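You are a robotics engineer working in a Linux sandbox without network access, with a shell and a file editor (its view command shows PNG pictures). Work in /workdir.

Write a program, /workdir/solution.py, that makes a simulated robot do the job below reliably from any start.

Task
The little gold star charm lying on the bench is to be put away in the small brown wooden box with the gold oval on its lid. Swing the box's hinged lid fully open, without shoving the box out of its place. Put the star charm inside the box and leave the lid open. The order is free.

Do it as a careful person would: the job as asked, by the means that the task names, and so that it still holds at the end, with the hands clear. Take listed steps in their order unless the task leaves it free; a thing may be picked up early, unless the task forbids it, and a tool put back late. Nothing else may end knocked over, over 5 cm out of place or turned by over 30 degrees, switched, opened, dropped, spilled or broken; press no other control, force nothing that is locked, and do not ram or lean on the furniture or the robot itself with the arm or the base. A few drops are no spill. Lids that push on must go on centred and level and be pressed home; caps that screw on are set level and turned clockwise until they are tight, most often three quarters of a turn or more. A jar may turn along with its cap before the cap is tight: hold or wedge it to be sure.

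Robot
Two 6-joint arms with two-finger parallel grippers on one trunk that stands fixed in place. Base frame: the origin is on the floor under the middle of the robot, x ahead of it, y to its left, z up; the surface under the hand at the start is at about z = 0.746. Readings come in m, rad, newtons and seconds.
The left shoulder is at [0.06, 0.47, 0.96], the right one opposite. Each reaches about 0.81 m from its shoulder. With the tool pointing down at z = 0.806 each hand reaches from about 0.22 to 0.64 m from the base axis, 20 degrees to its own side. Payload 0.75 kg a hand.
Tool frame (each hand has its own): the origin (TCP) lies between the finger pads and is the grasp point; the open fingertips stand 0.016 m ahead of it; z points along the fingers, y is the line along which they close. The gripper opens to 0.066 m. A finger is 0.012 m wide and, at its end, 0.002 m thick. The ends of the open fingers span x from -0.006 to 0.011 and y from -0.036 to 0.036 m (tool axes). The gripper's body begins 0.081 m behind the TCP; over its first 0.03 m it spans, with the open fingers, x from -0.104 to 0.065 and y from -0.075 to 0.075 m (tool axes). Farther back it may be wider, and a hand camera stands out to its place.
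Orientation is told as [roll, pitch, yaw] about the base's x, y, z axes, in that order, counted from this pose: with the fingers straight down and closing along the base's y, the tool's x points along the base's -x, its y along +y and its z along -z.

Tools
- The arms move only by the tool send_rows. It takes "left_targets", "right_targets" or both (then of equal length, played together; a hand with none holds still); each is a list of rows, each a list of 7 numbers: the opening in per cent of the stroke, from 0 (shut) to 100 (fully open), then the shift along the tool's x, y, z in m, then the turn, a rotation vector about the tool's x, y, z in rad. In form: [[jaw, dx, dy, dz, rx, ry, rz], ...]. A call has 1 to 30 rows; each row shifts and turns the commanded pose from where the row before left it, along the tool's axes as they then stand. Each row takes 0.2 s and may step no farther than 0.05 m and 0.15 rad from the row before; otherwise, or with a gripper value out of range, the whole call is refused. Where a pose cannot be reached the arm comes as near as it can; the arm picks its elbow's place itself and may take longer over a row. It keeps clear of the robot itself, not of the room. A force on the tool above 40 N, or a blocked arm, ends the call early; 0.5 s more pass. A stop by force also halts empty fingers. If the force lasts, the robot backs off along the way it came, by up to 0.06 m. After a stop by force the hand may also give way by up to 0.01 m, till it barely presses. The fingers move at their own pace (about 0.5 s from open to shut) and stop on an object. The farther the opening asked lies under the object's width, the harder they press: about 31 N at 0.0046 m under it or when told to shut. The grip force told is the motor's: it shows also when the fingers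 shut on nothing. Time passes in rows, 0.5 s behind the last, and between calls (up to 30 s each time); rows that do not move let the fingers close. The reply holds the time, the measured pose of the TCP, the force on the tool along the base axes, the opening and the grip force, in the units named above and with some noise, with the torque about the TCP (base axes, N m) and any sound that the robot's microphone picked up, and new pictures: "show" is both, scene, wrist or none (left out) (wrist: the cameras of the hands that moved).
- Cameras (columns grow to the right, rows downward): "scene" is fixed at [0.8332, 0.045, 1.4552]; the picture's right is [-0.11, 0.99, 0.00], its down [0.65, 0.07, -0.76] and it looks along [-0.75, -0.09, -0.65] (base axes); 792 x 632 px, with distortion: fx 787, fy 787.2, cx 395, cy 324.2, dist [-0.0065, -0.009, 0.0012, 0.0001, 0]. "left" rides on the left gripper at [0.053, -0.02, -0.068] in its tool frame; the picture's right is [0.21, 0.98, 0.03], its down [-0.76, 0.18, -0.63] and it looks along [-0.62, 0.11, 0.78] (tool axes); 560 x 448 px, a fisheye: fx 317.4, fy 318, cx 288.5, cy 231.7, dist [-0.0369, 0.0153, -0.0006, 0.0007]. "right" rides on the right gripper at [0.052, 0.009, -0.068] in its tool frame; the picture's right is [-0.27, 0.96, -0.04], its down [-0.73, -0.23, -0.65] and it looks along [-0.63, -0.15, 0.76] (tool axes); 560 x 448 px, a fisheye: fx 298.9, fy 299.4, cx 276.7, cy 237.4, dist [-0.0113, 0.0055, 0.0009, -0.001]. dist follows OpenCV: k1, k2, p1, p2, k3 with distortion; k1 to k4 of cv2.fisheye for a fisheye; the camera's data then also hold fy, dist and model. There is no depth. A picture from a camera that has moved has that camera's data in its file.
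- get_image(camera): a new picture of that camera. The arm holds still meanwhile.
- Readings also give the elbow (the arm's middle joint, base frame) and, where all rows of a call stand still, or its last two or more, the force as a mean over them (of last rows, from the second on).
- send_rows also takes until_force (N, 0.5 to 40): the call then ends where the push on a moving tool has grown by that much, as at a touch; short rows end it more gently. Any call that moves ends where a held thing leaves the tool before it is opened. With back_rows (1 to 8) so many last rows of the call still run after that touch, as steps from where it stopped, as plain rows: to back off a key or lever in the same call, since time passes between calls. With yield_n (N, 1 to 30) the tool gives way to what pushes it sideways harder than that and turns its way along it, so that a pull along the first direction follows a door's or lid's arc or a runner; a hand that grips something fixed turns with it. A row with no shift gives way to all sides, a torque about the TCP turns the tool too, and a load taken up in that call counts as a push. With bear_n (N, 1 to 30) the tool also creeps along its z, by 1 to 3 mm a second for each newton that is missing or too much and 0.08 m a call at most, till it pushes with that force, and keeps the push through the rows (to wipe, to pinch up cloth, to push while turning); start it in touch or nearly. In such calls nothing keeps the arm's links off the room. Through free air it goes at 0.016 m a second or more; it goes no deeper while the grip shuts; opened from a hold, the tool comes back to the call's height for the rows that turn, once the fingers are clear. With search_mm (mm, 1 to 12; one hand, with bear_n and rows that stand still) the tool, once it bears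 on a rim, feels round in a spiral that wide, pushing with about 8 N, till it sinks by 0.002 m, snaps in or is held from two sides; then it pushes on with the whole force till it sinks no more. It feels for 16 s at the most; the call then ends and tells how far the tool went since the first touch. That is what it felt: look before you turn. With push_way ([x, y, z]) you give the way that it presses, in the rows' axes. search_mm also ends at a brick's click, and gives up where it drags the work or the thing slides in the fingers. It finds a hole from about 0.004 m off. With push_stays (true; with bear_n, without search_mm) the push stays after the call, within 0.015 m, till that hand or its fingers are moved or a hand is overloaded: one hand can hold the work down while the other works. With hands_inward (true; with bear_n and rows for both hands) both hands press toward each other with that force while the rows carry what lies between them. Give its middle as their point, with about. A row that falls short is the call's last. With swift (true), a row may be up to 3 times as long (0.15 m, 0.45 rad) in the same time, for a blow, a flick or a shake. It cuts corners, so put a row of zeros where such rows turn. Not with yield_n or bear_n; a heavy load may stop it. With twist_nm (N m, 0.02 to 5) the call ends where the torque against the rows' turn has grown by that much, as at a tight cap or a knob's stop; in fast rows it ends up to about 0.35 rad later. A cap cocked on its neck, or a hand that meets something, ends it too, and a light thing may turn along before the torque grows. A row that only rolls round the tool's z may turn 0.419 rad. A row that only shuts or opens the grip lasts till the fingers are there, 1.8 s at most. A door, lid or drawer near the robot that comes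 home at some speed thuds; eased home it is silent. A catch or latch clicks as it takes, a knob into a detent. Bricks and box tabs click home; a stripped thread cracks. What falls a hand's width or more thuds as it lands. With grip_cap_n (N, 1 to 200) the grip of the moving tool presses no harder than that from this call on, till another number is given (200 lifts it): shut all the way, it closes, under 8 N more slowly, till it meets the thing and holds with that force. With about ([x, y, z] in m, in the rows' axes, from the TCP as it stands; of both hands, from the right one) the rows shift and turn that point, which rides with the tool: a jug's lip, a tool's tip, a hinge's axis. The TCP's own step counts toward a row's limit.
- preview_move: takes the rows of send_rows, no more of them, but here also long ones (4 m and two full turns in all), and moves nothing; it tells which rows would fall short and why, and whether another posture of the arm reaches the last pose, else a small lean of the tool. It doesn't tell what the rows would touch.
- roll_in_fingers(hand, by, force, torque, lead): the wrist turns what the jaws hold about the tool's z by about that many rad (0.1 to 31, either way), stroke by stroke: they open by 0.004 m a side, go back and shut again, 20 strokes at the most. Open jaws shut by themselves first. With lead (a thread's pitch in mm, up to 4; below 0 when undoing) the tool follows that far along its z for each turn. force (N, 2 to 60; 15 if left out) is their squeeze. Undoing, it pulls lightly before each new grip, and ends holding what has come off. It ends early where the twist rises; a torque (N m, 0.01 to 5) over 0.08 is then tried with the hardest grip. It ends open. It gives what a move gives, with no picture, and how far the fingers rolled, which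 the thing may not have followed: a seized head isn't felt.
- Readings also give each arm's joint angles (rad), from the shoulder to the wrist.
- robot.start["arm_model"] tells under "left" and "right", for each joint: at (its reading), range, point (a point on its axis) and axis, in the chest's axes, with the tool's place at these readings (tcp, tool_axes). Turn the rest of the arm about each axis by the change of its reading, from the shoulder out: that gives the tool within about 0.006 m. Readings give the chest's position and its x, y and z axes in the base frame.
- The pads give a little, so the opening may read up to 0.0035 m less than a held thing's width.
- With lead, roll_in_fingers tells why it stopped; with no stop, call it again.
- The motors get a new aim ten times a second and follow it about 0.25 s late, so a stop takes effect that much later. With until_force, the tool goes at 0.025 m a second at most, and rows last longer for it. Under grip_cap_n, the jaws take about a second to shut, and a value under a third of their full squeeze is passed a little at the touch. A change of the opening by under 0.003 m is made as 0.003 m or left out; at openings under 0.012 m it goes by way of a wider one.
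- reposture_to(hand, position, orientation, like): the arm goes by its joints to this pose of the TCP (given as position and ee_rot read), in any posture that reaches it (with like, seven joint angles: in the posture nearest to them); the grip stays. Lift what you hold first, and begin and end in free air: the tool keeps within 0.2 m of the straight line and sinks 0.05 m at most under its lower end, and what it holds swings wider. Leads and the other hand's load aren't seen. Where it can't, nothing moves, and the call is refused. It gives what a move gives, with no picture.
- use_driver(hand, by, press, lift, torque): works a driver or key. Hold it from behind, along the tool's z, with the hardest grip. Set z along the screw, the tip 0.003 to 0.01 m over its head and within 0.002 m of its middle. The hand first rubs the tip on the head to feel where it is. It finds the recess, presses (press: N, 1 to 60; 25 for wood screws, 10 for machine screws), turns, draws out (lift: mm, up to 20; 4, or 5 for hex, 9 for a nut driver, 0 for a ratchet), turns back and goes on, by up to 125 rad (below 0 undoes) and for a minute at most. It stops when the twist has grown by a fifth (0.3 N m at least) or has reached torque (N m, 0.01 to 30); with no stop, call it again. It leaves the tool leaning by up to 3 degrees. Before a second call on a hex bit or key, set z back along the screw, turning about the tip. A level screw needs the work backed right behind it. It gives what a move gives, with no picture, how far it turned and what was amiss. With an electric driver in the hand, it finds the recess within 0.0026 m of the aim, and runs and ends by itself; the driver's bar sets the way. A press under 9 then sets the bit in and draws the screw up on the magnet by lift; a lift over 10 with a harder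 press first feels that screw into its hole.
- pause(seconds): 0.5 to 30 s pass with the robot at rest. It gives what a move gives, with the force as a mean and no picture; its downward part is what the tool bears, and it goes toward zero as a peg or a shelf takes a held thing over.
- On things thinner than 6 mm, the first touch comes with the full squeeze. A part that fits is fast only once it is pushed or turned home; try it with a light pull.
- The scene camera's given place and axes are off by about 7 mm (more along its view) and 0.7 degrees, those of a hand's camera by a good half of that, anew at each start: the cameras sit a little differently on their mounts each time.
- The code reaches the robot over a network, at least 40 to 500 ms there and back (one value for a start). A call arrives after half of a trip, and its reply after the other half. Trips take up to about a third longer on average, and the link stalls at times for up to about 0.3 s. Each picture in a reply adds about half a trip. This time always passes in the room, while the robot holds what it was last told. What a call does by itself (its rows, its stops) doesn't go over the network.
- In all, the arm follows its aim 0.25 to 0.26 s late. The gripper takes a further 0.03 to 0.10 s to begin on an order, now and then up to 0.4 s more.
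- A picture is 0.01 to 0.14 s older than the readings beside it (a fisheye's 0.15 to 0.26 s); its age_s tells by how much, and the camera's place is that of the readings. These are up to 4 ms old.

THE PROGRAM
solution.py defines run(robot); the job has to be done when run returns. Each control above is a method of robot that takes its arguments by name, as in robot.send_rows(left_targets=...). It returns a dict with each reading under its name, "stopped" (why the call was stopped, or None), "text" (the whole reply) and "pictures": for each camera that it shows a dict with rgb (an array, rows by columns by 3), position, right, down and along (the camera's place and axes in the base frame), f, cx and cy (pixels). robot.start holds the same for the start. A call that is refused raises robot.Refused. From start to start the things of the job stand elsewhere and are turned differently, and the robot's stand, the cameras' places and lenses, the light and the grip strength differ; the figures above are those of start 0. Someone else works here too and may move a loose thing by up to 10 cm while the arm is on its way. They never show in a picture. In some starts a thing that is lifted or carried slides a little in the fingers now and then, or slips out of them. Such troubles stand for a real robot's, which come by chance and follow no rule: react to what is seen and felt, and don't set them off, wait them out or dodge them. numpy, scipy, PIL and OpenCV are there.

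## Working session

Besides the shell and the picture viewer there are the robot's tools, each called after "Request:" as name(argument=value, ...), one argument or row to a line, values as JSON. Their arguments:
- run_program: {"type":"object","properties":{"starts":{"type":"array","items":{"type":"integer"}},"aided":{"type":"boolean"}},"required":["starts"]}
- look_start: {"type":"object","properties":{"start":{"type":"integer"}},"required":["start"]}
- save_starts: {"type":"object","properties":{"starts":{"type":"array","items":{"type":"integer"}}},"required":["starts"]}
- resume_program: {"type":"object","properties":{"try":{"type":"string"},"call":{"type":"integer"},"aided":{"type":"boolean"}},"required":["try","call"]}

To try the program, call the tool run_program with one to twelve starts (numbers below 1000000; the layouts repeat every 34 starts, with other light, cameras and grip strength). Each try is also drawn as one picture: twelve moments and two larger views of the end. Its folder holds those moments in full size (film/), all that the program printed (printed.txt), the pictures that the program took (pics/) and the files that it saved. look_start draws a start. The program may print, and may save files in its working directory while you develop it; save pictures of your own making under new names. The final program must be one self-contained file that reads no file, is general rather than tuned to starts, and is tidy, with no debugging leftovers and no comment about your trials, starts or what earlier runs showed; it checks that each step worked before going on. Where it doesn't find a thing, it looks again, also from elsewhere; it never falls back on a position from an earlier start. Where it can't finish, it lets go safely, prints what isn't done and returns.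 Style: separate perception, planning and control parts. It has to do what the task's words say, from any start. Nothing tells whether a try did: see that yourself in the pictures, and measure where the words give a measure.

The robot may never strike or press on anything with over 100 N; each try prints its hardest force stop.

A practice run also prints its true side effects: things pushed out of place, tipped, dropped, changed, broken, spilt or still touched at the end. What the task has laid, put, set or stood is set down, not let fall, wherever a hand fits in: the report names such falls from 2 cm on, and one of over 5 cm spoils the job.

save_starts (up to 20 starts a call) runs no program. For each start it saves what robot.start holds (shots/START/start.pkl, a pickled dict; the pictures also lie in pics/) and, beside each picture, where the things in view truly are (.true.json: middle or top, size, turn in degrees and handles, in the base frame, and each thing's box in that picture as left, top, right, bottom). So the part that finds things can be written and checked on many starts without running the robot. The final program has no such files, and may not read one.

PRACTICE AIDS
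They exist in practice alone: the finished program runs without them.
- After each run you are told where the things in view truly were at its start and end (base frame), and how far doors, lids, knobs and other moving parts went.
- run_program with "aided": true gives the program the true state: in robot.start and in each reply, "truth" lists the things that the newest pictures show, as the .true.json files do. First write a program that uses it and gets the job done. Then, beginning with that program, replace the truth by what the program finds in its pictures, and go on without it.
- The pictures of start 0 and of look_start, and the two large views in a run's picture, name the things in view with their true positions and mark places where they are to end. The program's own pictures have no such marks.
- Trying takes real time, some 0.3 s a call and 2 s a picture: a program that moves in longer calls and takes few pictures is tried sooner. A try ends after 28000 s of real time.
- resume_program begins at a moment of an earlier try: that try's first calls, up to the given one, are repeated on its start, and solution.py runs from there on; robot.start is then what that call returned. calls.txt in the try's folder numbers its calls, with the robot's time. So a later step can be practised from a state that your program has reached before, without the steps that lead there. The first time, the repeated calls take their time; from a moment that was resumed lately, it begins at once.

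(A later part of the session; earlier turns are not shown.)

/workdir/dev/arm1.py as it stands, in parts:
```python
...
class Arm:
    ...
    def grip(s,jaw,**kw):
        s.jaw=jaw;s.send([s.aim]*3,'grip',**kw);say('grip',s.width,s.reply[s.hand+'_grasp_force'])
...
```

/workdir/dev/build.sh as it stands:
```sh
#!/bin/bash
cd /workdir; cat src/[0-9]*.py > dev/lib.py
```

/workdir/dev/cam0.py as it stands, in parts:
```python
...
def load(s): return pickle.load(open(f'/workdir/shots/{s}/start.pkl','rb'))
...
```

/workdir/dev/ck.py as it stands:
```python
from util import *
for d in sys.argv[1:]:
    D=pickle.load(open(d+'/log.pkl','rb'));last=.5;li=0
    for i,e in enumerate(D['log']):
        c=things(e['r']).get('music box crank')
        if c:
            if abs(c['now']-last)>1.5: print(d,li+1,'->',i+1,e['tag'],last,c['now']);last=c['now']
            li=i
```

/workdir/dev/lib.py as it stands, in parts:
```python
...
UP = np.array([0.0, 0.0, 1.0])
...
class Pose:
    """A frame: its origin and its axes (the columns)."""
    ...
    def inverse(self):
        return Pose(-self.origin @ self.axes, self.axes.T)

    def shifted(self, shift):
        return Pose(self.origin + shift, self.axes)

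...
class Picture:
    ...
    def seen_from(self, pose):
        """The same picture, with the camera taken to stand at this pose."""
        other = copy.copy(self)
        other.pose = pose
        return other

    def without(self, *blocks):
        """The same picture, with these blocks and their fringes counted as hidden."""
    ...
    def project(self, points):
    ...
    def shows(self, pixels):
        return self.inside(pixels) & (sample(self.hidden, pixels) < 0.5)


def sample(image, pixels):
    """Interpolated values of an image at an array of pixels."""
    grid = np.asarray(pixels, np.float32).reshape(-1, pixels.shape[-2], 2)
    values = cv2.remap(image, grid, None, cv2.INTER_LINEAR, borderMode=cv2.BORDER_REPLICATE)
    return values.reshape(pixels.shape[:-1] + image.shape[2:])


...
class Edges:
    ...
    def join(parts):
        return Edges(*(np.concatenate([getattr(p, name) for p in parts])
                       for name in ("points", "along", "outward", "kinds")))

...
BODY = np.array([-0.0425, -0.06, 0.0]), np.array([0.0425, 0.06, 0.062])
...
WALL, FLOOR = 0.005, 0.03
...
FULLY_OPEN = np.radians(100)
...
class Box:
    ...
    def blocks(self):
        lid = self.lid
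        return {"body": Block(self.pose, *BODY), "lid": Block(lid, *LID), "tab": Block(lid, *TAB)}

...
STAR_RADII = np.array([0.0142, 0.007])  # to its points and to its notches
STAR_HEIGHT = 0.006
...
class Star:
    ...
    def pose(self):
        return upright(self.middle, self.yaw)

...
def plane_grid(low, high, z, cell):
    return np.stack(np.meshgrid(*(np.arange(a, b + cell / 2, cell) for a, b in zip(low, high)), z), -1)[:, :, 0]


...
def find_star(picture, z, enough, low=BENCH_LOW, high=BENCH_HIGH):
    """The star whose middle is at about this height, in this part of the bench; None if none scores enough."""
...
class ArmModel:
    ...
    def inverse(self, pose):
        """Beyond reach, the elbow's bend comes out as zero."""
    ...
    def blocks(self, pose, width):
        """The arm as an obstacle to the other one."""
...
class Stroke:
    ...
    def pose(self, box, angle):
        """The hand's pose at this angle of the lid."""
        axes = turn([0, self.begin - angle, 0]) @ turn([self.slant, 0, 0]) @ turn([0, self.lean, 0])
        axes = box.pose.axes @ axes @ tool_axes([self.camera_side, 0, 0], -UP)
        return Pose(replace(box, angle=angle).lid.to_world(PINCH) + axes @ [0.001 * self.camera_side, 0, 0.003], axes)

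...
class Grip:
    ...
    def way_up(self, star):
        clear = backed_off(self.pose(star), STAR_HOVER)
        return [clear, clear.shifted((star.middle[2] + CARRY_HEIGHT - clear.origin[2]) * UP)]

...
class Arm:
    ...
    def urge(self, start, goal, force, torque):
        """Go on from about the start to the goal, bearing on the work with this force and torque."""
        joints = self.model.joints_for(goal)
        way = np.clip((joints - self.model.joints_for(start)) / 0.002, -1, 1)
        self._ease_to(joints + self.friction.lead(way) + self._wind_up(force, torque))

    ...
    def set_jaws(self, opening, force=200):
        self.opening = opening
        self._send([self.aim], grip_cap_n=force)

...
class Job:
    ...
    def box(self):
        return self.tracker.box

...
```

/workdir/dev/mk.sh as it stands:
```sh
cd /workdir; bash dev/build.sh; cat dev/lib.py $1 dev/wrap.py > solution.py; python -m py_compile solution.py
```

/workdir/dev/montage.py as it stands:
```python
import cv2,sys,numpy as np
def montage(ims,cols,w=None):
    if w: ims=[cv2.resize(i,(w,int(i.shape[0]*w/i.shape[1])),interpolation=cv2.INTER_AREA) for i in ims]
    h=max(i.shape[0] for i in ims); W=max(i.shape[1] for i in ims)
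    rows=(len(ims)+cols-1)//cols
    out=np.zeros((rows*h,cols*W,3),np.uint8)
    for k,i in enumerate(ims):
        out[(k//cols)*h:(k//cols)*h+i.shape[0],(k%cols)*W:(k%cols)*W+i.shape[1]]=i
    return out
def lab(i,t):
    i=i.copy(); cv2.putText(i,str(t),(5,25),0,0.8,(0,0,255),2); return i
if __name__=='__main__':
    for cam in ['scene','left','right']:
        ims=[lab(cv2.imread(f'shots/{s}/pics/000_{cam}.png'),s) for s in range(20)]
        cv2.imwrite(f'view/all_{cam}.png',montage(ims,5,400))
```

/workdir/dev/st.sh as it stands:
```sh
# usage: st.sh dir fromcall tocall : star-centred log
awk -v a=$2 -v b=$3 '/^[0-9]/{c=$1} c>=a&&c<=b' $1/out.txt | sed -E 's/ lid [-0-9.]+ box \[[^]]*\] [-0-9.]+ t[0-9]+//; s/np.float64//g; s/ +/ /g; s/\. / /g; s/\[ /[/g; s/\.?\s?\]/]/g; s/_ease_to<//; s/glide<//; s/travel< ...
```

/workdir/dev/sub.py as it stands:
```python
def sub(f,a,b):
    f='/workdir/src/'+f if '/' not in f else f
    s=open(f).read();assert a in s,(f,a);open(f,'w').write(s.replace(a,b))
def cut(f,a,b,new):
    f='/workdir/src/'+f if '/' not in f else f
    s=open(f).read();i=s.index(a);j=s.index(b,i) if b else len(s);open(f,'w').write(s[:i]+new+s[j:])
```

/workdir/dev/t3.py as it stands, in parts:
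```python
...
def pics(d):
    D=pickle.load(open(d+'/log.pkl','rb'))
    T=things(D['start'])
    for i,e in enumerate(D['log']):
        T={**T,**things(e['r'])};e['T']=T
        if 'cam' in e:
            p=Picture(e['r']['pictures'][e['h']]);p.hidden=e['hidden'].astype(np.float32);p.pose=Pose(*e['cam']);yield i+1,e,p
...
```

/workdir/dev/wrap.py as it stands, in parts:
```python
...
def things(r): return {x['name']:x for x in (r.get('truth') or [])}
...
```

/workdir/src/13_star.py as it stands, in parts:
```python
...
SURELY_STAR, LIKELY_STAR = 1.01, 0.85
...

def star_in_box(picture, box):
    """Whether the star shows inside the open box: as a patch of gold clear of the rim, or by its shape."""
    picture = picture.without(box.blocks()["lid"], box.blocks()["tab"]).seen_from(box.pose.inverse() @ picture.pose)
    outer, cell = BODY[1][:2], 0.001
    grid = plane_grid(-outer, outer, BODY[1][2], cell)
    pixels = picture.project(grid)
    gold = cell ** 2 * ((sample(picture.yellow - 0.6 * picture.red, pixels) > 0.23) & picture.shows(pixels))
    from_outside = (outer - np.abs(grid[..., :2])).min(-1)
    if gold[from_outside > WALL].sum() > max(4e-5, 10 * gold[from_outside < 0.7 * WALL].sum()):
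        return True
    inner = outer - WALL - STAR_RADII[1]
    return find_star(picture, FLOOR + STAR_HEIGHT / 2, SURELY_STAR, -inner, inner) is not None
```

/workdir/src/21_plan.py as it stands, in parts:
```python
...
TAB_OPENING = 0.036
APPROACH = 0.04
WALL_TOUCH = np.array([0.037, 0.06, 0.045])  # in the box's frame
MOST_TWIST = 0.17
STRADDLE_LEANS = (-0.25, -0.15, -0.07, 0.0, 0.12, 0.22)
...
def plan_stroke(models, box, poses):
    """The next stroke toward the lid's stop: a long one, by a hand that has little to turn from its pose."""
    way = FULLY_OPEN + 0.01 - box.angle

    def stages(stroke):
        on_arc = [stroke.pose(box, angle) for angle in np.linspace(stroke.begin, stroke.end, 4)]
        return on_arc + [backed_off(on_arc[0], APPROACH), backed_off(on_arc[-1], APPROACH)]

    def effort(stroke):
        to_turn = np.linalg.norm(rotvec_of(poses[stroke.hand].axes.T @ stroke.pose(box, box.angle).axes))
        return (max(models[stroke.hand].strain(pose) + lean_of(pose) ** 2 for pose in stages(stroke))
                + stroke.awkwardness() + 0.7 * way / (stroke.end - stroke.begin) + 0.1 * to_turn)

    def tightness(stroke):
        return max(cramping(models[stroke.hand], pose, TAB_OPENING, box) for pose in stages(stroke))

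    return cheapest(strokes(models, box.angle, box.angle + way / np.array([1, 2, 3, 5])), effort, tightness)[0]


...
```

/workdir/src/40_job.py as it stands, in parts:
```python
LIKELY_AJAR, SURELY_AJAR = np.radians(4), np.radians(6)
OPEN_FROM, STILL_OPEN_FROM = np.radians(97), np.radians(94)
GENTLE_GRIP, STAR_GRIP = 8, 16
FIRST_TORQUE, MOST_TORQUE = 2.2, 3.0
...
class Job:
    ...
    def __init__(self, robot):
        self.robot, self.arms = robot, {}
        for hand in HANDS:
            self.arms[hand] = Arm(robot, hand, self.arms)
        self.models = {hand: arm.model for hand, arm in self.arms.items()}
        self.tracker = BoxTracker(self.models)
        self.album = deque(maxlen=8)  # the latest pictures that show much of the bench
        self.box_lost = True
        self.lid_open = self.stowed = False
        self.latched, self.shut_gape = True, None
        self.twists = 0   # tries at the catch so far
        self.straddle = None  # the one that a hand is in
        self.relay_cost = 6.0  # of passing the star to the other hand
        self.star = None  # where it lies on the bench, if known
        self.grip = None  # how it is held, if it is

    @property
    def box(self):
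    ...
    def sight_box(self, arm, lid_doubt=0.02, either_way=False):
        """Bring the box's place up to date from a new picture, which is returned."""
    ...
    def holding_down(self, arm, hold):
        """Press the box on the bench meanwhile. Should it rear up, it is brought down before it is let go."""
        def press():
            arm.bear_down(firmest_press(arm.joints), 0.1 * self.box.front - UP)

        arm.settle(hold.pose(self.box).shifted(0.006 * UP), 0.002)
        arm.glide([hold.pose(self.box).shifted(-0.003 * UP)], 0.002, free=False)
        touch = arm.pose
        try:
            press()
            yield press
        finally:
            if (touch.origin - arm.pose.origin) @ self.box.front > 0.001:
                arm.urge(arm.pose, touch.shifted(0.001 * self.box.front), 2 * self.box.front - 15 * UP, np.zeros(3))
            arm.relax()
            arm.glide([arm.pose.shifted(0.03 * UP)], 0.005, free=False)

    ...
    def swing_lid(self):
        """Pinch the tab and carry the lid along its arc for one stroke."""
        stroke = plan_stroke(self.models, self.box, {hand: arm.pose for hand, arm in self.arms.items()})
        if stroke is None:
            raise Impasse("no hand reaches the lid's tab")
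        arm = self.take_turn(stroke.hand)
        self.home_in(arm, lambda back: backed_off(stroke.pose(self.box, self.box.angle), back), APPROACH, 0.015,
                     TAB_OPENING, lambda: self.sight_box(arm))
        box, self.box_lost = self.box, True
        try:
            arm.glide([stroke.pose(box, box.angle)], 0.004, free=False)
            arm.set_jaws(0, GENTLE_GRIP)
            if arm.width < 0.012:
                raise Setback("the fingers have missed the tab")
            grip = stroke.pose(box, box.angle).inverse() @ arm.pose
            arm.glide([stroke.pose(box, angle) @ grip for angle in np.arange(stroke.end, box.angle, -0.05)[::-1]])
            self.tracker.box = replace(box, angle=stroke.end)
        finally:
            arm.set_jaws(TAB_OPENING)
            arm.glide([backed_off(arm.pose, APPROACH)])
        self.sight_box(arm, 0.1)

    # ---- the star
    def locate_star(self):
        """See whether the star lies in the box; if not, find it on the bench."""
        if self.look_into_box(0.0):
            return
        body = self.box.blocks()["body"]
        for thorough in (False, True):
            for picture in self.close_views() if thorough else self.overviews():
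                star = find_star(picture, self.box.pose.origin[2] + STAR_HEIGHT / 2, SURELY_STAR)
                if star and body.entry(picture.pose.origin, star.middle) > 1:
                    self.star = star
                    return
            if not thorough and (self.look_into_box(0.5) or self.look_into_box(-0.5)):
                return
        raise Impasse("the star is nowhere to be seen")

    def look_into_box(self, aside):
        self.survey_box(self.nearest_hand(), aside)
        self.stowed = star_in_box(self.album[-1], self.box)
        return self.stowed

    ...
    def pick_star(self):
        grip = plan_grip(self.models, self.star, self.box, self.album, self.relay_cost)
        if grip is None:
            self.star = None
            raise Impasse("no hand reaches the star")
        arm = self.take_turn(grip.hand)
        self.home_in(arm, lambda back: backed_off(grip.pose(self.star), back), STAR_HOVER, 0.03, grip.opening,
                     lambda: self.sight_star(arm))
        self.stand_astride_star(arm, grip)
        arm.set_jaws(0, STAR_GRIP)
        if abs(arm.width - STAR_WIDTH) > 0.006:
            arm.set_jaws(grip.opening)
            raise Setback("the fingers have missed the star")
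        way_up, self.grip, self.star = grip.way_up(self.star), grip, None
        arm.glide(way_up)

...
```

```bash
cd /workdir && cat dev/t3.py | head -30; cat > dev/s11.py <<'E'
from util import *
from t3 import pics
def parts(picture,box):
    picture = picture.without(box.blocks()["lid"], box.blocks()["tab"]).seen_from(box.pose.inverse() @ picture.pose)
    outer, cell = BODY[1][:2], 0.001
    grid = plane_grid(-outer, outer, BODY[1][2], cell)
    pixels = picture.project(grid)
    gold = cell ** 2 * ((sample(picture.yellow - 0.6 * picture.red, pixels) > 0.23) & picture.shows(pixels))
    fo = (outer - np.abs(grid[..., :2])).min(-1)
    inner = outer - WALL - STAR_RADII[1]
    s=find_star(picture, FLOOR + STAR_HEIGHT / 2, 0.5, -inner, inner)
    return gold[fo > WALL].sum()*1e6,gold[fo < 0.7 * WALL].sum()*1e6,s and (round(s.score,2),(s.middle[:2]*1e3).round()),picture.shows(pixels).mean().round(2)
for d in sorted(glob.glob(sys.argv[1])):
    n={True:0,False:0}
    for i,e,p in pics(d):
        if 'box' not in e or e['width']<0.06 or e['box'][2]<1.5 or 'star charm' not in e['T']: continue
        b=Box(Pose(*e['box'][:2]),e['box'][2]);s=e['T']['star charm'];inside=s['centre'][2]>e['T']['music box']['centre'][2]-0.01
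        print(d[5:],i,inside,s['tilt'],parts(p,b))
E
python dev/s11.py 'runs/03[5-9]_*' | sed 's/np.float64//g'
```

```text
from util import *
def pics(d):
    D=pickle.load(open(d+'/log.pkl','rb'))
    T=things(D['start'])
    for i,e in enumerate(D['log']):
        T={**T,**things(e['r'])};e['T']=T
        if 'cam' in e:
            p=Picture(e['r']['pictures'][e['h']]);p.hidden=e['hidden'].astype(np.float32);p.pose=Pose(*e['cam']);yield i+1,e,p
if __name__=='__main__':
  ims=[]
  for d in sys.argv[1:]:
    for i,e,p in pics(d):
        t=tbox(e['T']);lib.CLEAR_SCORE=0.1;f=refind_box(p,t,box_spread(0.07,0.04));print(d,i,cmp(f,t),p.red.dtype)
        ims.append(draw(p,e['r']['pictures'][e['h']]['rgb'],box_edges(p,f),1))
  cv2.imwrite('view/a.png',montage(ims[:8],4,350))
035_start0 52 False 0 ((0.0), (0.0), None, (0.89))
035_start0 59 False 0 ((0.0), (0.0), (0.61, array([-7., -1.])), (0.91))
035_start0 92 True 0 ((161.0), (0.0), (1.31, array([-18., -27.])), (0.91))
035_start5 36 False 0 ((0.0), (0.0), (0.64, array([-2.,  1.])), (0.91))
035_start5 69 True 0 ((141.0), (0.0), (1.27, array([-13., -36.])), (0.92))
035_start7 36 False 0 ((0.0), (0.0), (0.56, array([ 3., -1.])), (0.9))
035_start7 67 False 0 ((0.0), (0.0), (0.54, array([ 1., -1.])), (0.9))
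035_start7 91 False 180 ((0.0), (0.0), (0.59, array([ 2., -1.])), (0.9))
035_start7 136 True 180 ((211.99999999999997), (0.0), (1.27, array([-13., -36.])), (0.9))
036_start10 194 False 0 ((0.0), (0.0), (0.77, array([-0., -1.])), (0.92))
036_start10 231 False 0 ((0.0), (0.0), (0.71, array([-1., -1.])), (0.91))
036_start10 267 False 0 ((0.0), (0.0), (0.73, array([-1., -1.])), (0.92))
036_start10 304 True 90 ((109.99999999999999), (0.0), (0.75, array([-1., -1.])), (0.92))
036_start10 338 True 90 ((239.99999999999997), (0.0), (0.69, array([8., 2.])), (0.92))
036_start10 372 True 90 ((219.99999999999997), (0.0), (0.7, array([8., 2.])), (0.92))
036_start10 406 True 90 ((231.99999999999994), (0.0), (0.71, array([8., 2.])), (0.92))
036_start10 440 True 90 ((237.0), (0.0), (0.7, array([8., 3.])), (0.92))
036_start10 474 True 90 ((228.99999999999997), (0.0), (0.69, array([8., 2.])), (0.92))
036_start10 508 True 90 ((215.99999999999997), (0.0), (0.71, array([8., 3.])), (0.92))
036_start17 101 False 0 ((0.0), (0.0), (0.63, array([-7., -1.])), (0.88))
036_start17 115 False 0 ((0.0), (0.0), (0.57, array([-9., -1.])), (0.9))
036_start17 151 True 0 ((143.99999999999997), (0.0), (1.28, array([-18., -29.])), (0.9))
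036_start3 82 False 0 ((0.0), (0.0), None, (0.91))
036_start3 112 False 0 ((0.0), (2.0), None, (0.92))
036_start3 167 True 11 ((158.0), (0.0), (1.12, array([-13., -31.])), (0.91))
037_start10 86 False 0 ((0.0), (0.0), (0.74, array([-1., -1.])), (0.92))
037_start10 108 False 0 ((0.0), (3.0), (0.74, array([-1., -1.])), (0.92))
037_start10 140 True 0 ((159.00000000000003), (0.0), (1.25, array([-19., -33.])), (0.92))
037_start2 127 False 0 ((0.0), (0.0), (0.66, array([-1.,  3.])), (0.92))
037_start2 142 False 0 ((0.0), (0.0), (0.68, array([-6.,  0.])), (0.91))
037_start2 152 False 0 ((0.0), (0.0), (0.62, array([-1.,  3.])), (0.92))
037_start2 157 False 0 ((0.0), (0.0), (0.6, array([-1.,  3.])), (0.92))
037_start2 162 False 0 ((0.0), (0.0), (0.61, array([-1.,  2.])), (0.92))
037_start2 167 False 0 ((0.0), (0.0), (0.58, array([-1.,  3.])), (0.92))
037_start2 172 False 0 ((0.0), (0.0), (0.63, array([-2.,  3.])), (0.92))
037_start2 177 False 0 ((0.0), (0.0), (0.62, array([-1.,  2.])), (0.92))
037_start2 182 False 0 ((0.0), (0.0), (0.61, array([-2.,  2.])), (0.92))
037_start2 187 False 0 ((0.0), (0.0), (0.65, array([-2.,  3.])), (0.92))
037_start2 192 False 0 ((0.0), (0.0), (0.61, array([-2.,  2.])), (0.92))
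037_start2 197 False 0 ((0.0), (0.0), (0.67, array([-1.,  3.])), (0.92))
037_start2 202 False 0 ((0.0), (0.0), (0.72, array([-1.,  3.])), (0.92))
037_start6 106 False 0 ((0.0), (0.0), (0.56, array([-1., -2.])), (0.9))
037_start6 147 True 0 ((177.0), (0.0), (1.3, array([-17., -26.])), (0.91))
038_start1 112 False 0 ((2.0), (5.0), (0.6, array([-32., -24.])), (0.91))
038_start1 149 True 11 ((145.0), (4.0), (1.25, array([-15., -33.])), (0.9))
038_start14 123 False 0 ((0.0), (5.999999999999999), None, (0.68))
038_start14 207 False 0 ((0.0), (8.0), None, (0.68))
038_start2 110 False 0 ((0.0), (0.0), (0.57, array([5., 0.])), (0.92))
038_start2 144 True 0 ((149.00000000000003), (0.0), (1.27, array([-17., -29.])), (0.91))
039_start1 103 False 0 ((5.0), (4.0), (0.7, array([-36.,  -6.])), (0.91))
039_start1 117 False 0 ((0.0), (0.0), (0.63, array([-18.,   8.])), (0.91))
039_start1 153 True 10 ((197.00000000000003), (2.0), (1.12, array([-23., -23.])), (0.91))
039_start14 122 False 0 ((0.0), (0.0), (0.55, array([-9.,  8.])), (0.92))
039_start14 209 True 0 ((183.0), (0.0), (1.23, array([ 3., 40.])), (0.9))
039_start15 116 False 0 ((9.0), (2.0), (0.73, array([10.,  0.])), (0.92))
039_start15 131 False 0 ((144.00000000000003), (0.0), (0.75, array([10.,  0.])), (0.88))
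039_start19 109 False 0 ((9.0), (2.0), (0.66, array([-17.,   1.])), (0.93))
039_start19 154 True 0 ((177.0), (2.0), (1.31, array([ -8., -33.])), (0.93))
```

```bash
cd /workdir && cat > dev/s12.py <<'E'
from util import *
from t3 import pics
ims=[]
for a in sys.argv[1:]:
    d,ks=a.split(':');d=glob.glob('runs/'+d.replace('_','_start'))[0];ks=[int(k) for k in ks.split(',')]
    for i,e,p in pics(d):
        if i not in ks: continue
        box=Box(Pose(*e['box'][:2]),e['box'][2])
        picture = p.without(box.blocks()["lid"], box.blocks()["tab"]).seen_from(box.pose.inverse() @ p.pose)
        outer=BODY[1][:2];grid=plane_grid(-outer,outer,BODY[1][2],.001);px=picture.project(grid)
        v=sample(picture.yellow-0.6*picture.red,px);m=(v>0.23)&picture.shows(px)
        raw=sample(e['r']['pictures'][e['h']]['rgb'],px);L=sample(picture.light,px)
        print(a,i,m.sum(),'rgb',np.median(raw[m],0) if m.any() else None,'light',np.percentile(L[m],[10,50,90]) if m.any() else None,'all',np.percentile(L,[10,50,90]),'v',np.percentile(v[m],[10,50,90]) if m.any() else None)
        ims.append(np.hstack([raw[...,::-1],cv2.cvtColor(np.clip(v*400+40,0,255).astype(np.uint8),8),cv2.cvtColor(m.astype(np.uint8)*255,8)]))
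cv2.imwrite('view/a.png',montage(ims,3,460))
E
python dev/s12.py 039_15:131,116 036_10:304,338 039_1:153 039_19:154 035_0:92 035_5:69 036_3:167
```

```text
039_15:131,116 116 11 rgb [50. 32. 13.] light [0.14 0.18 0.38] all [0.17 0.4  0.58] v [0.23 0.24 0.28]
039_15:131,116 131 144 rgb [58.  32.  14.5] light [0.14 0.18 0.36] all [0.17 0.42 0.59] v [0.23 0.24 0.27]
036_10:304,338 304 110 rgb [78.  44.  18.5] light [0.13 0.22 0.44] all [0.29 0.55 0.79] v [0.26 0.41 0.54]
036_10:304,338 338 240 rgb [94.5 53.5 20. ] light [0.14 0.29 0.43] all [0.22 0.49 0.73] v [0.26 0.39 0.57]
039_1:153 153 199 rgb [95. 71. 35.] light [0.29 0.37 0.41] all [0.24 0.51 0.88] v [0.27 0.39 0.42]
039_19:154 154 180 rgb [107.  83.  35.] light [0.38 0.4  0.46] all [0.29 0.52 0.75] v [0.28 0.52 0.56]
035_0:92 92 161 rgb [121.  97.  47.] light [0.43 0.46 0.53] all [0.2  0.46 0.73] v [0.28 0.42 0.45]
035_5:69 69 141 rgb [106.  84.  45.] light [0.38 0.4  0.46] all [0.28 0.54 0.74] v [0.26 0.39 0.42]
036_3:167 167 158 rgb [98. 77. 39.] light [0.28 0.29 0.35] all [0.3  0.55 0.85] v [0.28 0.44 0.47]
```

View /workdir/view/a.png

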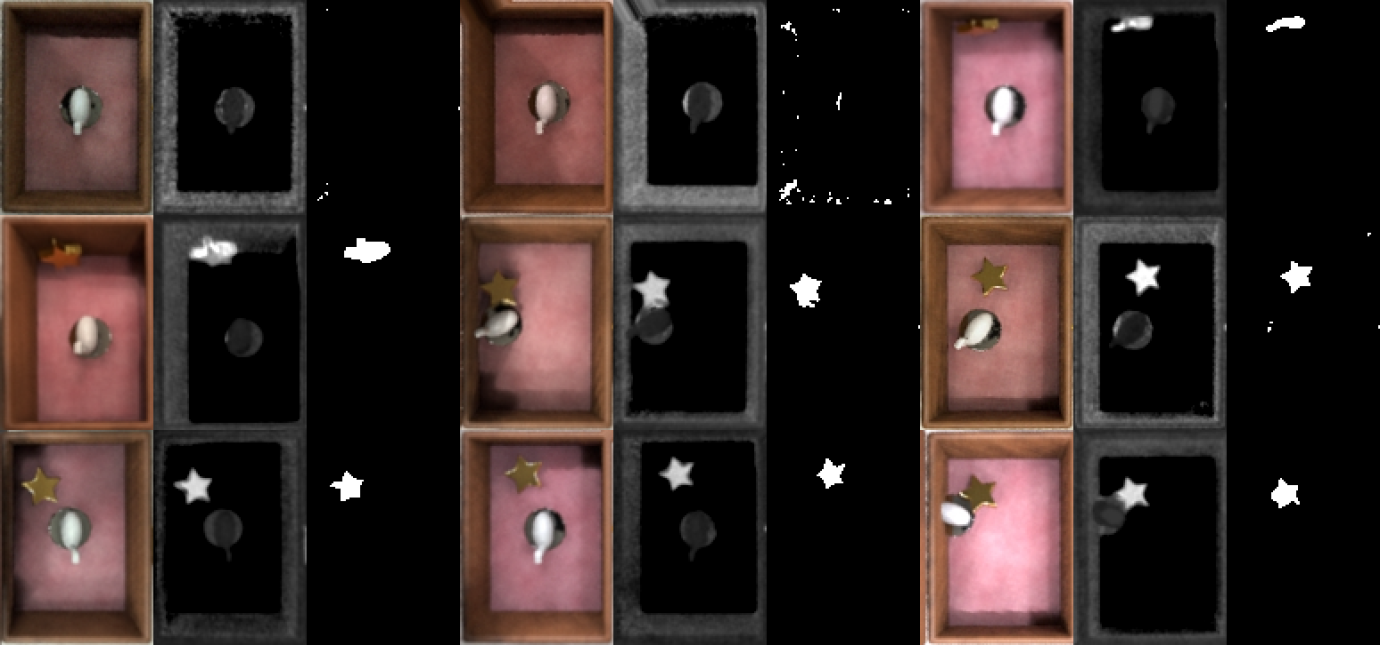

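```bash
cd /workdir && cat > dev/s11.py <<'E'
from util import *
from t3 import pics
def parts(picture,box):
    picture = picture.without(box.blocks()["lid"], box.blocks()["tab"]).seen_from(box.pose.inverse() @ picture.pose)
    outer, cell = BODY[1][:2], 0.001
    grid = plane_grid(-outer, outer, BODY[1][2], cell)
    pixels = picture.project(grid)
    gold = sample(picture.yellow - 0.6 * picture.red, pixels) * picture.shows(pixels)
    fo = (outer - np.abs(grid[..., :2])).min(-1)
    wood=np.percentile(gold[fo<WALL],70)
    patch=cv2.erode(gold*(fo>WALL),np.ones((4,4),np.uint8)).max()
    return wood,patch,patch-wood
R={True:[],False:[]}
for d in sorted(glob.glob(sys.argv[1])):
    n={True:0,False:0}
    for i,e,p in pics(d):
        if 'box' not in e or e['width']<0.06 or e['box'][2]<1.5 or 'star charm' not in e['T']: continue
        b=Box(Pose(*e['box'][:2]),e['box'][2]);s=e['T']['star charm'];inside=s['centre'][2]>e['T']['music box']['centre'][2]-0.01
        R[inside].append((*parts(p,b),d[5:],i))
for k in R:
    for r in sorted(R[k],key=lambda r:r[2]*(1 if k else -1))[:8]: print(k,np.round(r[:3],2),r[3:])
E
python dev/s11.py 'runs/03[5-9]_*'; grep -h -B1 -A6 'set_jaws<swing' runs/039_start15/out.txt | tail -12 | sed 's/ box.*lid/ lid/; s/ box.*//'; grep plan_stroke runs/039_start15/out.txt runs/039_start1/out.txt
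```

```text
True [0.05 0.39 0.34] ('038_start1', 149)
True [-0.01  0.33  0.34] ('036_start17', 151)
True [0.06 0.41 0.35] ('039_start1', 153)
True [-0.   0.4  0.4] ('035_start5', 69)
True [0.04 0.45 0.41] ('036_start3', 167)
True [-0.    0.41  0.41] ('036_start10', 304)
True [-0.02  0.39  0.42] ('038_start2', 144)
True [0.01 0.44 0.43] ('035_start0', 92)
False [0.12 0.22 0.11] ('039_start15', 131)
False [0.09 0.18 0.09] ('039_start15', 116)
False [0.07 0.14 0.07] ('038_start1', 112)
False [0.07 0.13 0.06] ('037_start6', 106)
False [0.08 0.15 0.06] ('039_start19', 109)
False [0.06 0.12 0.06] ('039_start1', 117)
False [0.03 0.09 0.06] ('038_start14', 123)
False [0.04 0.09 0.06] ('038_start14', 207)
102 l limber<home_in<swing_lid at [412.2  19.6 955.7] miss [ 0.   0.  -5.4] w 35.8 F [-1. -0. -8.]  lid 78.3
--
109 l glide<swing_lid<open_lid at [404.9   4.  910.6] miss [-0.6 -1.1  0.3] w 35.8 F [ 4. -3.  6.]  lid 78.3
110 l set_jaws<swing_lid<open_lid at [405.4   2.8 908.6]  w 16.0 F [ 3. -4.  4.]  lid 77.4
111 l glide<swing_lid<open_lid at [403.   33.1 911.4] miss [ 1.6 -1.1  2. ] w 16.0 F [ 16. -13.  -2.]  lid 96.2
112 l set_jaws<swing_lid<open_lid at [403.1  33.1 912.4]  w 35.8 F [ 13. -12.  -3.]  lid 96.1
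113 l glide<swing_lid<open_lid at [399.   57.8 944.7] miss [-0.8 -0.5  1.4] w 35.8 F [ 12. -12.  -3.]  lid 96.1
   sight 114 left 0.86 [4.1 2.4 0.4] [-0.3 -0.3  0.9] lid 97.1 lid 96.1
115 l travel<travel<view_from_above at [398.7  -0.5 935.9] miss [-0.3 -0.2 -1. ] w 65.9 F [-16.  22.  -7.]  lid 96.1
   sight 116 left 0.88 [-3.9 -1.7 -0.3] [-0.1  0.3 -0.3] lid 97.5 lid 96.1
   k star_in_box 116 False 
   k locate_star 119 [ 349.4 -234.   762.6] 1.08 
runs/039_start15/out.txt:   k plan_stroke 56 Stroke(hand='right', camera_side=1, slant=0.15, lean=np.float64(0.45), begin=np.float64(0.047734995770749515), end=np.float64(0.6169330811786095)) 
runs/039_start15/out.txt:   k plan_stroke 70 Stroke(hand='right', camera_side=1, slant=0, lean=np.float64(0.575), begin=np.float64(0.597687123889494), end=np.float64(0.9835678332577725)) 
runs/039_start15/out.txt:   k plan_stroke 84 Stroke(hand='right', camera_side=1, slant=0, lean=np.float64(0.7), begin=np.float64(0.9635153281707599), end=np.float64(1.3594222900825448)) 
runs/039_start15/out.txt:   k plan_stroke 98 Stroke(hand='left', camera_side=1, slant=0, lean=np.float64(-0.3), begin=np.float64(1.3783198688439326), end=np.float64(1.7553292519943295)) 
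runs/039_start1/out.txt:   k plan_stroke 72 Stroke(hand='left', camera_side=1, slant=-0.15, lean=np.float64(0.2), begin=np.float64(0.0724039082299693), end=np.float64(0.9138665801121495)) 
runs/039_start1/out.txt:   k plan_stroke 86 Stroke(hand='left', camera_side=1, slant=0, lean=np.float64(-0.04999999999999999), begin=np.float64(0.9161105384826739), end=np.float64(1.7553292519943295)) 
```

```bash
cd /workdir && cat > dev/ed.py <<'E'
from sub import *
cut('13_star.py','def star_in_box',None,'''def star_in_box(picture, box):
    """Whether the star shows inside the open box: as a patch far more golden than the rim, or by its shape."""
    picture = picture.without(box.blocks()["lid"], box.blocks()["tab"]).seen_from(box.pose.inverse() @ picture.pose)
    outer = BODY[1][:2]
    grid = plane_grid(-outer, outer, BODY[1][2], 0.001)
    pixels = picture.project(grid)
    gold = sample(picture.yellow - 0.6 * picture.red, pixels) * picture.shows(pixels)
    rim = (outer - np.abs(grid[..., :2])).min(-1) < WALL
    if cv2.erode(gold * ~rim, np.ones((4, 4), np.uint8)).max() > max(0.0, np.percentile(gold[rim], 70)) + 0.22:
        return True
    inner = outer - WALL - STAR_RADII[1]
    return find_star(picture, FLOOR + STAR_HEIGHT / 2, SURELY_STAR, -inner, inner) is not None


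''')
E
cd dev && python ed.py && cd .. && bash dev/build.sh && cat > dev/la.py <<'E'
from util import *
for d in sorted(glob.glob(sys.argv[1])):
    try: D=pickle.load(open(d+'/log.pkl','rb'))
    except Exception: continue
    L=D['log'];out=[]
    for i,e in enumerate(L):
        T=things(e['r']);l=T.get('music box lid');b=T.get('music box')
        if not l or l['now']<85: continue
        if 'swing_lid' in e.get('tag','') and 'box' not in e and 'limber' not in e['tag']: out.append(f"{e['tag'][:3]} {l['now']}/t{b and b['tilt']}")
        if 'box' in e: out.append(f"[{np.degrees(e['box'][2])-l['now']:+.1f}]")
    print(d[5:],' '.join(out[:11]))
E
python dev/la.py 'runs/0[13][5-9]_*'
```

```text
015_start3 
016_start15 
016_start3 
017_start3 
018_start0 
018_start5 
019_start11 
019_start12 
019_start13 
019_start4 
019_start7 
019_start8 
019_start9 
035_start0 [+0.9] [+0.3] [+1.2] [+1.7] [+1.4]
035_start5 gli 98.0/t0 set 98.1/t0 gli 98.1/t0 [-0.0] [+0.8] [+0.9] [+1.0] [+1.2]
035_start7 gli 99.2/t0 set 99.7/t0 gli 99.7/t0 [-1.0] [-0.7] [-0.7] [-0.5] [-0.4] [-0.3] [-0.6]
036_start10 gli 99.5/t0 set 99.5/t0 gli 99.5/t0 [-0.0] [+0.6] [+0.7] [+0.7] [+0.8] [+1.7] [+1.6] [+1.5]
036_start14 
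036_start17 gli 99.6/t0 set 99.6/t0 gli 99.6/t0 [+0.5] [+0.5] [-0.4] [-0.6] [-0.2] [-0.5]
036_start2 
036_start3 gli 100.0/t0 set 99.8/t0 gli 99.8/t0 [+0.5] [+0.6] [+0.8] [+0.6] [+0.6] [-1.5]
036_start6 
037_start10 gli 99.6/t0 set 99.6/t0 gli 99.6/t0 [+0.2] [+0.6] [+0.8] [+0.8] [+0.8] [+0.8]
037_start14 
037_start2 gli 96.5/t0 set 96.6/t0 gli 96.6/t0 [-0.3] [-0.1] [-0.1] gli 96.6/t0 set 96.5/t0 gli 100.0/t0 set 100.0/t0 gli 100.0/t0
037_start6 gli 99.9/t0 set 100.0/t0 gli 100.0/t0 [+0.2] [-0.1] [+0.6] [+1.0] [+0.2]
038_start1 gli 98.2/t0 set 98.3/t0 gli 98.3/t0 [+1.8] [+0.5] [+1.1] [+1.5] [-0.3]
038_start14 gli 99.3/t0 set 99.4/t0 gli 99.4/t0 [-0.1] [+1.0] [+1.2]
038_start2 gli 100.0/t0 set 100.0/t0 gli 100.0/t0 [-0.7] [+0.1] [+0.4] [+0.4] [+0.7]
039_start1 gli 98.1/t0 set 98.0/t0 gli 98.0/t0 [+1.7] [+1.1] [+0.4] [+0.8] [+1.3] [+0.1]
039_start14 gli 100.0/t0 set 100.0/t0 gli 100.0/t0 [-0.1] [+1.0] [+0.7]
039_start15 gli 96.2/t0 set 96.1/t0 gli 96.1/t0 [+1.0] [+1.4] [+1.3]
039_start19 [+0.6]
```

```bash
cd /workdir && python dev/ck.py runs/039_start* runs/038_start* runs/037_start{6,10} runs/036_start{3,17} runs/035*; sed -n '/^80 /,/^102 /p' runs/039_start1/out.txt | grep -v limber | sed 's/ star.*//' | cut -c1-190
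```

```text
runs/039_start1 65 -> 66 glide<leave_straddle<unlatch 0.5 2.1
runs/039_start1 66 -> 67 _ease_to<relax<holding_down 2.1 12.1
runs/039_start1 95 -> 96 set_jaws<swing_lid<open_lid 12.1 13.9
runs/039_start1 97 -> 98 set_jaws<swing_lid<open_lid 13.9 17.7
runs/039_start14 70 -> 71 set_jaws<swing_lid<open_lid 0.5 2.7
runs/039_start14 84 -> 85 set_jaws<swing_lid<open_lid 2.7 5.9
runs/039_start14 86 -> 87 set_jaws<swing_lid<open_lid 5.9 14.2
runs/039_start15 65 -> 66 set_jaws<swing_lid<open_lid 0.5 2.8
runs/039_start19 64 -> 114 travel<travel<home_in 0.5 13.8
runs/038_start1 19 -> 20 glide<swing_lid<open_lid 0.5 20.4
runs/038_start1 75 -> 76 _ease_to<relax<holding_down 20.4 25.5
runs/038_start1 106 -> 107 set_jaws<swing_lid<open_lid 25.5 29.4
runs/038_start14 73 -> 74 set_jaws<swing_lid<open_lid 0.5 3.8
runs/038_start14 104 -> 105 set_jaws<swing_lid<open_lid 3.8 8.4
runs/038_start2 73 -> 74 set_jaws<swing_lid<open_lid 0.5 2.4
runs/037_start10 65 -> 66 set_jaws<swing_lid<open_lid 0.5 3.3
runs/037_start10 81 -> 82 set_jaws<swing_lid<open_lid 3.3 5.3
runs/036_start3 46 -> 47 _ease_to<relax<unlatch 0.5 25.7
runs/036_start3 77 -> 78 set_jaws<swing_lid<open_lid 25.7 29.9
```

```bash
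cd /workdir && for a in "039_start1 58 69" "039_start1 94 99" "039_start14 69 74" "039_start14 83 88" "039_start19 60 115"; do set -- $a; echo == $1; awk -v a=$2 -v b=$3 '$1+0>=a && $1+0<=b' runs/$1/out.txt | grep -v limber| sed 's/ star.*//; s/<[a-z_]* at/ at/; s/  */ /g' | cut -c1-170; done; cat runs/039_start19/calls.txt | tail -3; ls runs/039_start19
```

```text
== 039_start1
58 l _ease_to<urge at [368.4 40.5 800. ] w 66.2 F [ 18. -21. -0.] lid 1.1 box [0.328, 0.005, 0.785] 99.0 t0
60 l _ease_to<urge at [368.5 40.4 800.8] w 66.4 F [ 18. -22. -6.] lid 1.9 box [0.328, 0.005, 0.785] 99.0 t0
62 l _ease_to<urge at [368.4 40.5 801.2] w 66.5 F [ 19. -22. -6.] lid 2.2 box [0.328, 0.005, 0.785] 99.0 t0
63 l set_jaws<twist_lid_up at [368.4 40.4 801.3] w 66.6 F [ 16. -19. -8.] lid 2.3 box [0.328, 0.005, 0.785] 99.0 t0
64 l _ease_to<urge at [372.8 37.1 808. ] w 66.4 F [-13. 13. 5.] lid 2.1 box [0.332, 0.005, 0.789] 96.0 t5
65 l set_jaws<leave_straddle at [373.4 37. 808.2] w 66.2 F [-12. 12. 5.] lid 2.2 box [0.332, 0.005, 0.789] 96.0 t4
66 l glide<leave_straddle at [386.1 30.2 856.4] miss [ 2.5 -0.2 -0.6] w 66.0 F [ 21. -26. -1.] lid 2.6 box [0.331, 0.006, 0.787] 98.0 t2
67 r _ease_to<relax at [300.6 -43.9 834. ] w 0.0 F [ 1. 3. -1.] lid 2.6 box [0.332, 0.006, 0.785] 98.0 t0
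68 r glide<holding_down at [300.3 -42. 864.3] miss [-0.3 1.9 0.3] w 0.0 F [ 1. -1. -9.] lid 2.6 box [0.332, 0.006, 0.785] 98.0 t0
69 r travel<travel at [ 372.8 -439.6 1043.9] miss [3. 0.3 4.3] w 0.0 F [0. 1. 3.] lid 2.6 box [0.332, 0.006, 0.785] 98.0 t0
== 039_start1
95 l glide<swing_lid at [337.9 11.2 894.4] miss [-0. -0.5 -0.3] w 36.0 F [ 2. -4. 6.] lid 51.0 box [0.331, 0.009, 0.785] 100.0 t0
96 l set_jaws<swing_lid at [338.5 11.7 894. ] w 15.8 F [ 2. -2. 6.] lid 50.7 box [0.332, 0.008, 0.785] 99.0 t0
97 l glide<swing_lid at [269.8 -1.4 914.9] miss [ 0.9 -0.9 2.7] w 15.7 F [ 2. -2. 5.] lid 98.1 box [0.331, 0.008, 0.785] 99.0 t0
98 l set_jaws<swing_lid at [269.5 -0.2 914.2] w 35.6 F [0. 0. 6.] lid 98.0 box [0.331, 0.007, 0.785] 100.0 t0
99 l glide<swing_lid at [238.5 -4.4 936.5] miss [-0. 1.3 -2.6] w 35.8 F [ 0. 1. -9.] lid 98.0 box [0.331, 0.007, 0.785] 100.0 t0
== 039_start14
70 l glide<swing_lid at [464.1 31.7 813.9] miss [ 0.6 0.8 -0.1] w 36.0 F [-15. 16. 4.] lid 2.6 box [0.422, 0.0, 0.774] 135.0 t0
71 l set_jaws<swing_lid at [465. 30.5 813.4] w 16.0 F [-9. 10. 3.] lid 2.6 box [0.422, -0.001, 0.774] 134.0 t0
72 l glide<swing_lid at [454.5 19. 862.1] miss [ 1.1 -0.1 -0.4] w 16.0 F [-14. 23. -1.] lid 34.3 box [0.423, -0.001, 0.774] 134.0 t0
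73 l set_jaws<swing_lid at [454.4 18.7 862.3] w 36.0 F [-5. 9. -1.] lid 34.5 box [0.423, -0.001, 0.774] 134.0 t0
74 l glide<swing_lid at [435.6 17.4 899. ] miss [-0.8 -0.1 1. ] w 36.0 F [ 10. -17. -3.] lid 34.5 box [0.423, -0.001, 0.774] 134.0 t0
== 039_start14
84 l glide<swing_lid at [454.7 15.2 864.2] miss [ 3.3 -0.9 3.3] w 36.0 F [-4. 5. 4.] lid 34.5 box [0.423, -0.002, 0.774] 134.0 t0
85 l set_jaws<swing_lid at [454.2 15.2 863.6] w 17.0 F [-4. 6. 3.] lid 34.4 box [0.425, -0.003, 0.774] 133.0 t0
86 l glide<swing_lid at [425.3 -12.8 894.5] miss [ 0.8 0.5 -0.9] w 16.8 F [-15. 24. -5.] lid 67.3 box [0.426, -0.004, 0.774] 133.0 t0
87 l set_jaws<swing_lid at [426.8 -12.4 895.9] w 35.7 F [-3. 5. -1.] lid 64.8 box [0.425, -0.003, 0.774] 133.0 t0
88 l glide<swing_lid at [414.7 -8.9 934.3] miss [-1.5 -1.9 0.1] w 35.7 F [ 0. 1. -10.] lid 64.8 box [0.425, -0.003, 0.774] 133.0 t0
== 039_start19
60 r glide<holding_down at [274.7 110.9 854.3] miss [ 0.4 0.6 -0.6] w 0.0 F [ -1. -4. -10.] lid 2.6 box [0.308, 0.155, 0.783] -167.0 t0
62 r travel<travel at [ 368.6 -439.7 1041.2] miss [-1.4 0.2 1.4] w 0.0 F [16. 1. 5.] lid 2.6 box [0.308, 0.155, 0.783] -167.0 t0
64 l travel<travel at [281.3 242.8 853.1] miss [0.2 0.1 0.7] w 66.0 F [ 9. -8. -5.] lid 2.6 box [0.308, 0.155, 0.783] -167.0 t0
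66 l travel<travel at [294.7 214.6 856.5] miss [-0.2 0.6 -0.6] w 36.0 F [12. -8. -4.] 
72 l glide<settle<<lambda> at [296.9 205.4 833.6] miss [ 0.4 0.1 -0.1] w 36.0 F [-9. 9. 3.] 
74 l glide<swing_lid at [299.1 201.3 819.8] miss [0.7 0.5 0.2] w 36.0 F [-8. 10. 4.] 
75 l set_jaws<swing_lid at [299.5 200.7 819.5] w 15.8 F [-6. 7. 1.] 
76 l glide<swing_lid at [307.5 169.2 885.3] miss [ 0.5 1.3 -0.8] w 15.8 F [-12. 18. 0.] 
77 l set_jaws<swing_lid at [306.9 168.6 885.2] w 36.0 F [-12. 18. 1.] 
78 l glide<swing_lid at [310. 148.5 919. ] miss [-1.3 -0.1 -0.6] w 36.0 F [-13. 19. -3.] 
80 l travel<travel at [306.1 174.1 922.8] miss [ 0.1 -0.6 -0.6] w 36.0 F [ 11. -12. -0.] 
86 l glide<settle<<lambda> at [306.1 168.6 898.3] miss [-1.1 -0.2 0.3] w 36.0 F [ 2. -2. 7.] 
88 l glide<swing_lid at [308.6 165.8 882.7] miss [ 0.1 -0.2 -0.6] w 35.6 F [ 1. -1. 7.] 
89 l set_jaws<swing_lid at [308.8 166.5 881.4] w 15.8 F [ 2. -2. 8.] 
90 l glide<swing_lid at [315.5 134.3 899. ] miss [-0.6 0.8 -0.7] w 15.8 F [-12. 17. 0.] 
91 l set_jaws<swing_lid at [314.2 133.4 899.4] w 35.3 F [-12. 15. 1.] 
92 l glide<swing_lid at [316.8 123.9 935.8] miss [ 0.4 -0.2 -2.4] w 35.6 F [-11. 16. -4.] 
94 l travel<travel at [313.9 146.6 938.3] miss [0.4 0.6 0.6] w 35.6 F [ 12. -12. -0.] 
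100 l glide<settle<<lambda> at [315.4 138.7 914.9] miss [0.6 0.2 0.8] w 35.6 F [ 3. -2. 7.] 
102 l glide<swing_lid at [316.9 133.9 899.6] miss [ 0.3 0.8 -0.4] w 35.6 F [ 3. -1. 7.] 
103 l set_jaws<swing_lid at [316.7 133.5 897.6] w 15.8 F [ 2. -1. 4.] 
104 l glide<swing_lid at [325.5 94.5 899.2] miss [ 0.1 1. -0.7] w 15.8 F [-12. 18. -3.] 
105 l set_jaws<swing_lid at [325.6 94.6 898.4] w 35.6 F [-12. 17. -3.] 
106 l glide<swing_lid at [325.8 87.2 934.6] miss [-1.1 -1.2 -3.2] w 35.6 F [-11. 16. -6.] 
108 l travel<travel at [323.3 169.8 927.8] miss [-0.1 0. -1. ] w 65.7 F [ 13. -12. 1.] 
113 l travel<travel at [ 371.1 440.3 1044. ] miss [1.2 0.2 4.2] w 65.7 F [ 1. -1. -9.] 
114 r travel<travel at [290.1 -2.9 821.6] miss [0.5 2.1 1.8] w 44.2 F [ -9. -12. 4.] lid 100.0 box [0.31, 0.153, 0.783] -168.0 t0
153 293.0 s send_rows
154 293.1 s get_image
155 297.8 s send_rows
calls.txt
film
film.png
log.pkl
out.txt
pics
printed.txt
solution.py
```

```bash
cd /workdir && cat > dev/ed.py <<'E'
from sub import *
sub('21_plan.py','way = FULLY_OPEN + 0.01 - box.angle','way = FULLY_OPEN + LID_LAG - box.angle')
sub('21_plan.py','APPROACH = 0.04\n','APPROACH = 0.04\nLID_LAG = 0.035  # by which the lid trails the hand\n')
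sub('40_job.py','np.radians(97), np.radians(94)','np.radians(98.5), np.radians(95.5)')
sub('40_job.py','GENTLE_GRIP, STAR_GRIP = 8, 16','TAB_GRIP, GENTLE_GRIP, STAR_GRIP = 5, 8, 16')
sub('40_job.py','arm.set_jaws(0, GENTLE_GRIP)','arm.set_jaws(0, TAB_GRIP)')
sub('40_job.py','''        self.sight_box(arm, 0.1)
''','''        self.lid_open = box.angle > STILL_OPEN_FROM
        self.sight_box(arm, 0.1)
''')
sub('40_job.py','''            if (touch.origin - arm.pose.origin) @ self.box.front > 0.001:
                arm.urge(arm.pose, touch.shifted(0.001 * self.box.front), 2 * self.box.front - 15 * UP, np.zeros(3))
''','''            front = self.box.front
            ahead = max(0.001, 0.003 - (touch.origin - arm.pose.origin) @ front)
            arm.urge(arm.pose, touch.shifted(ahead * front), 2 * front - 15 * UP, np.zeros(3))
''')
sub('40_job.py','''        self.grip = None  # how it is held, if it is
''','''        self.grip = None  # how it is held, if it is
        self.taken = False  # whether it has been held since it was last seen on the bench
''')
sub('40_job.py','''        if self.look_into_box(0.0):
            return
''','''        if self.taken and self.look_into_box(0.0):
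            return
''')
sub('40_job.py','''                    self.star = star
''','''                    self.star, self.taken = star, False
''')
sub('40_job.py','''        way_up, self.grip, self.star = grip.way_up(self.star), grip, None
''','''        way_up = grip.way_up(self.star)
        self.grip, self.star, self.taken = grip, None, True
''')
E
cd dev && python ed.py && cd .. && bash dev/mk.sh
```

```text
(no output)
```

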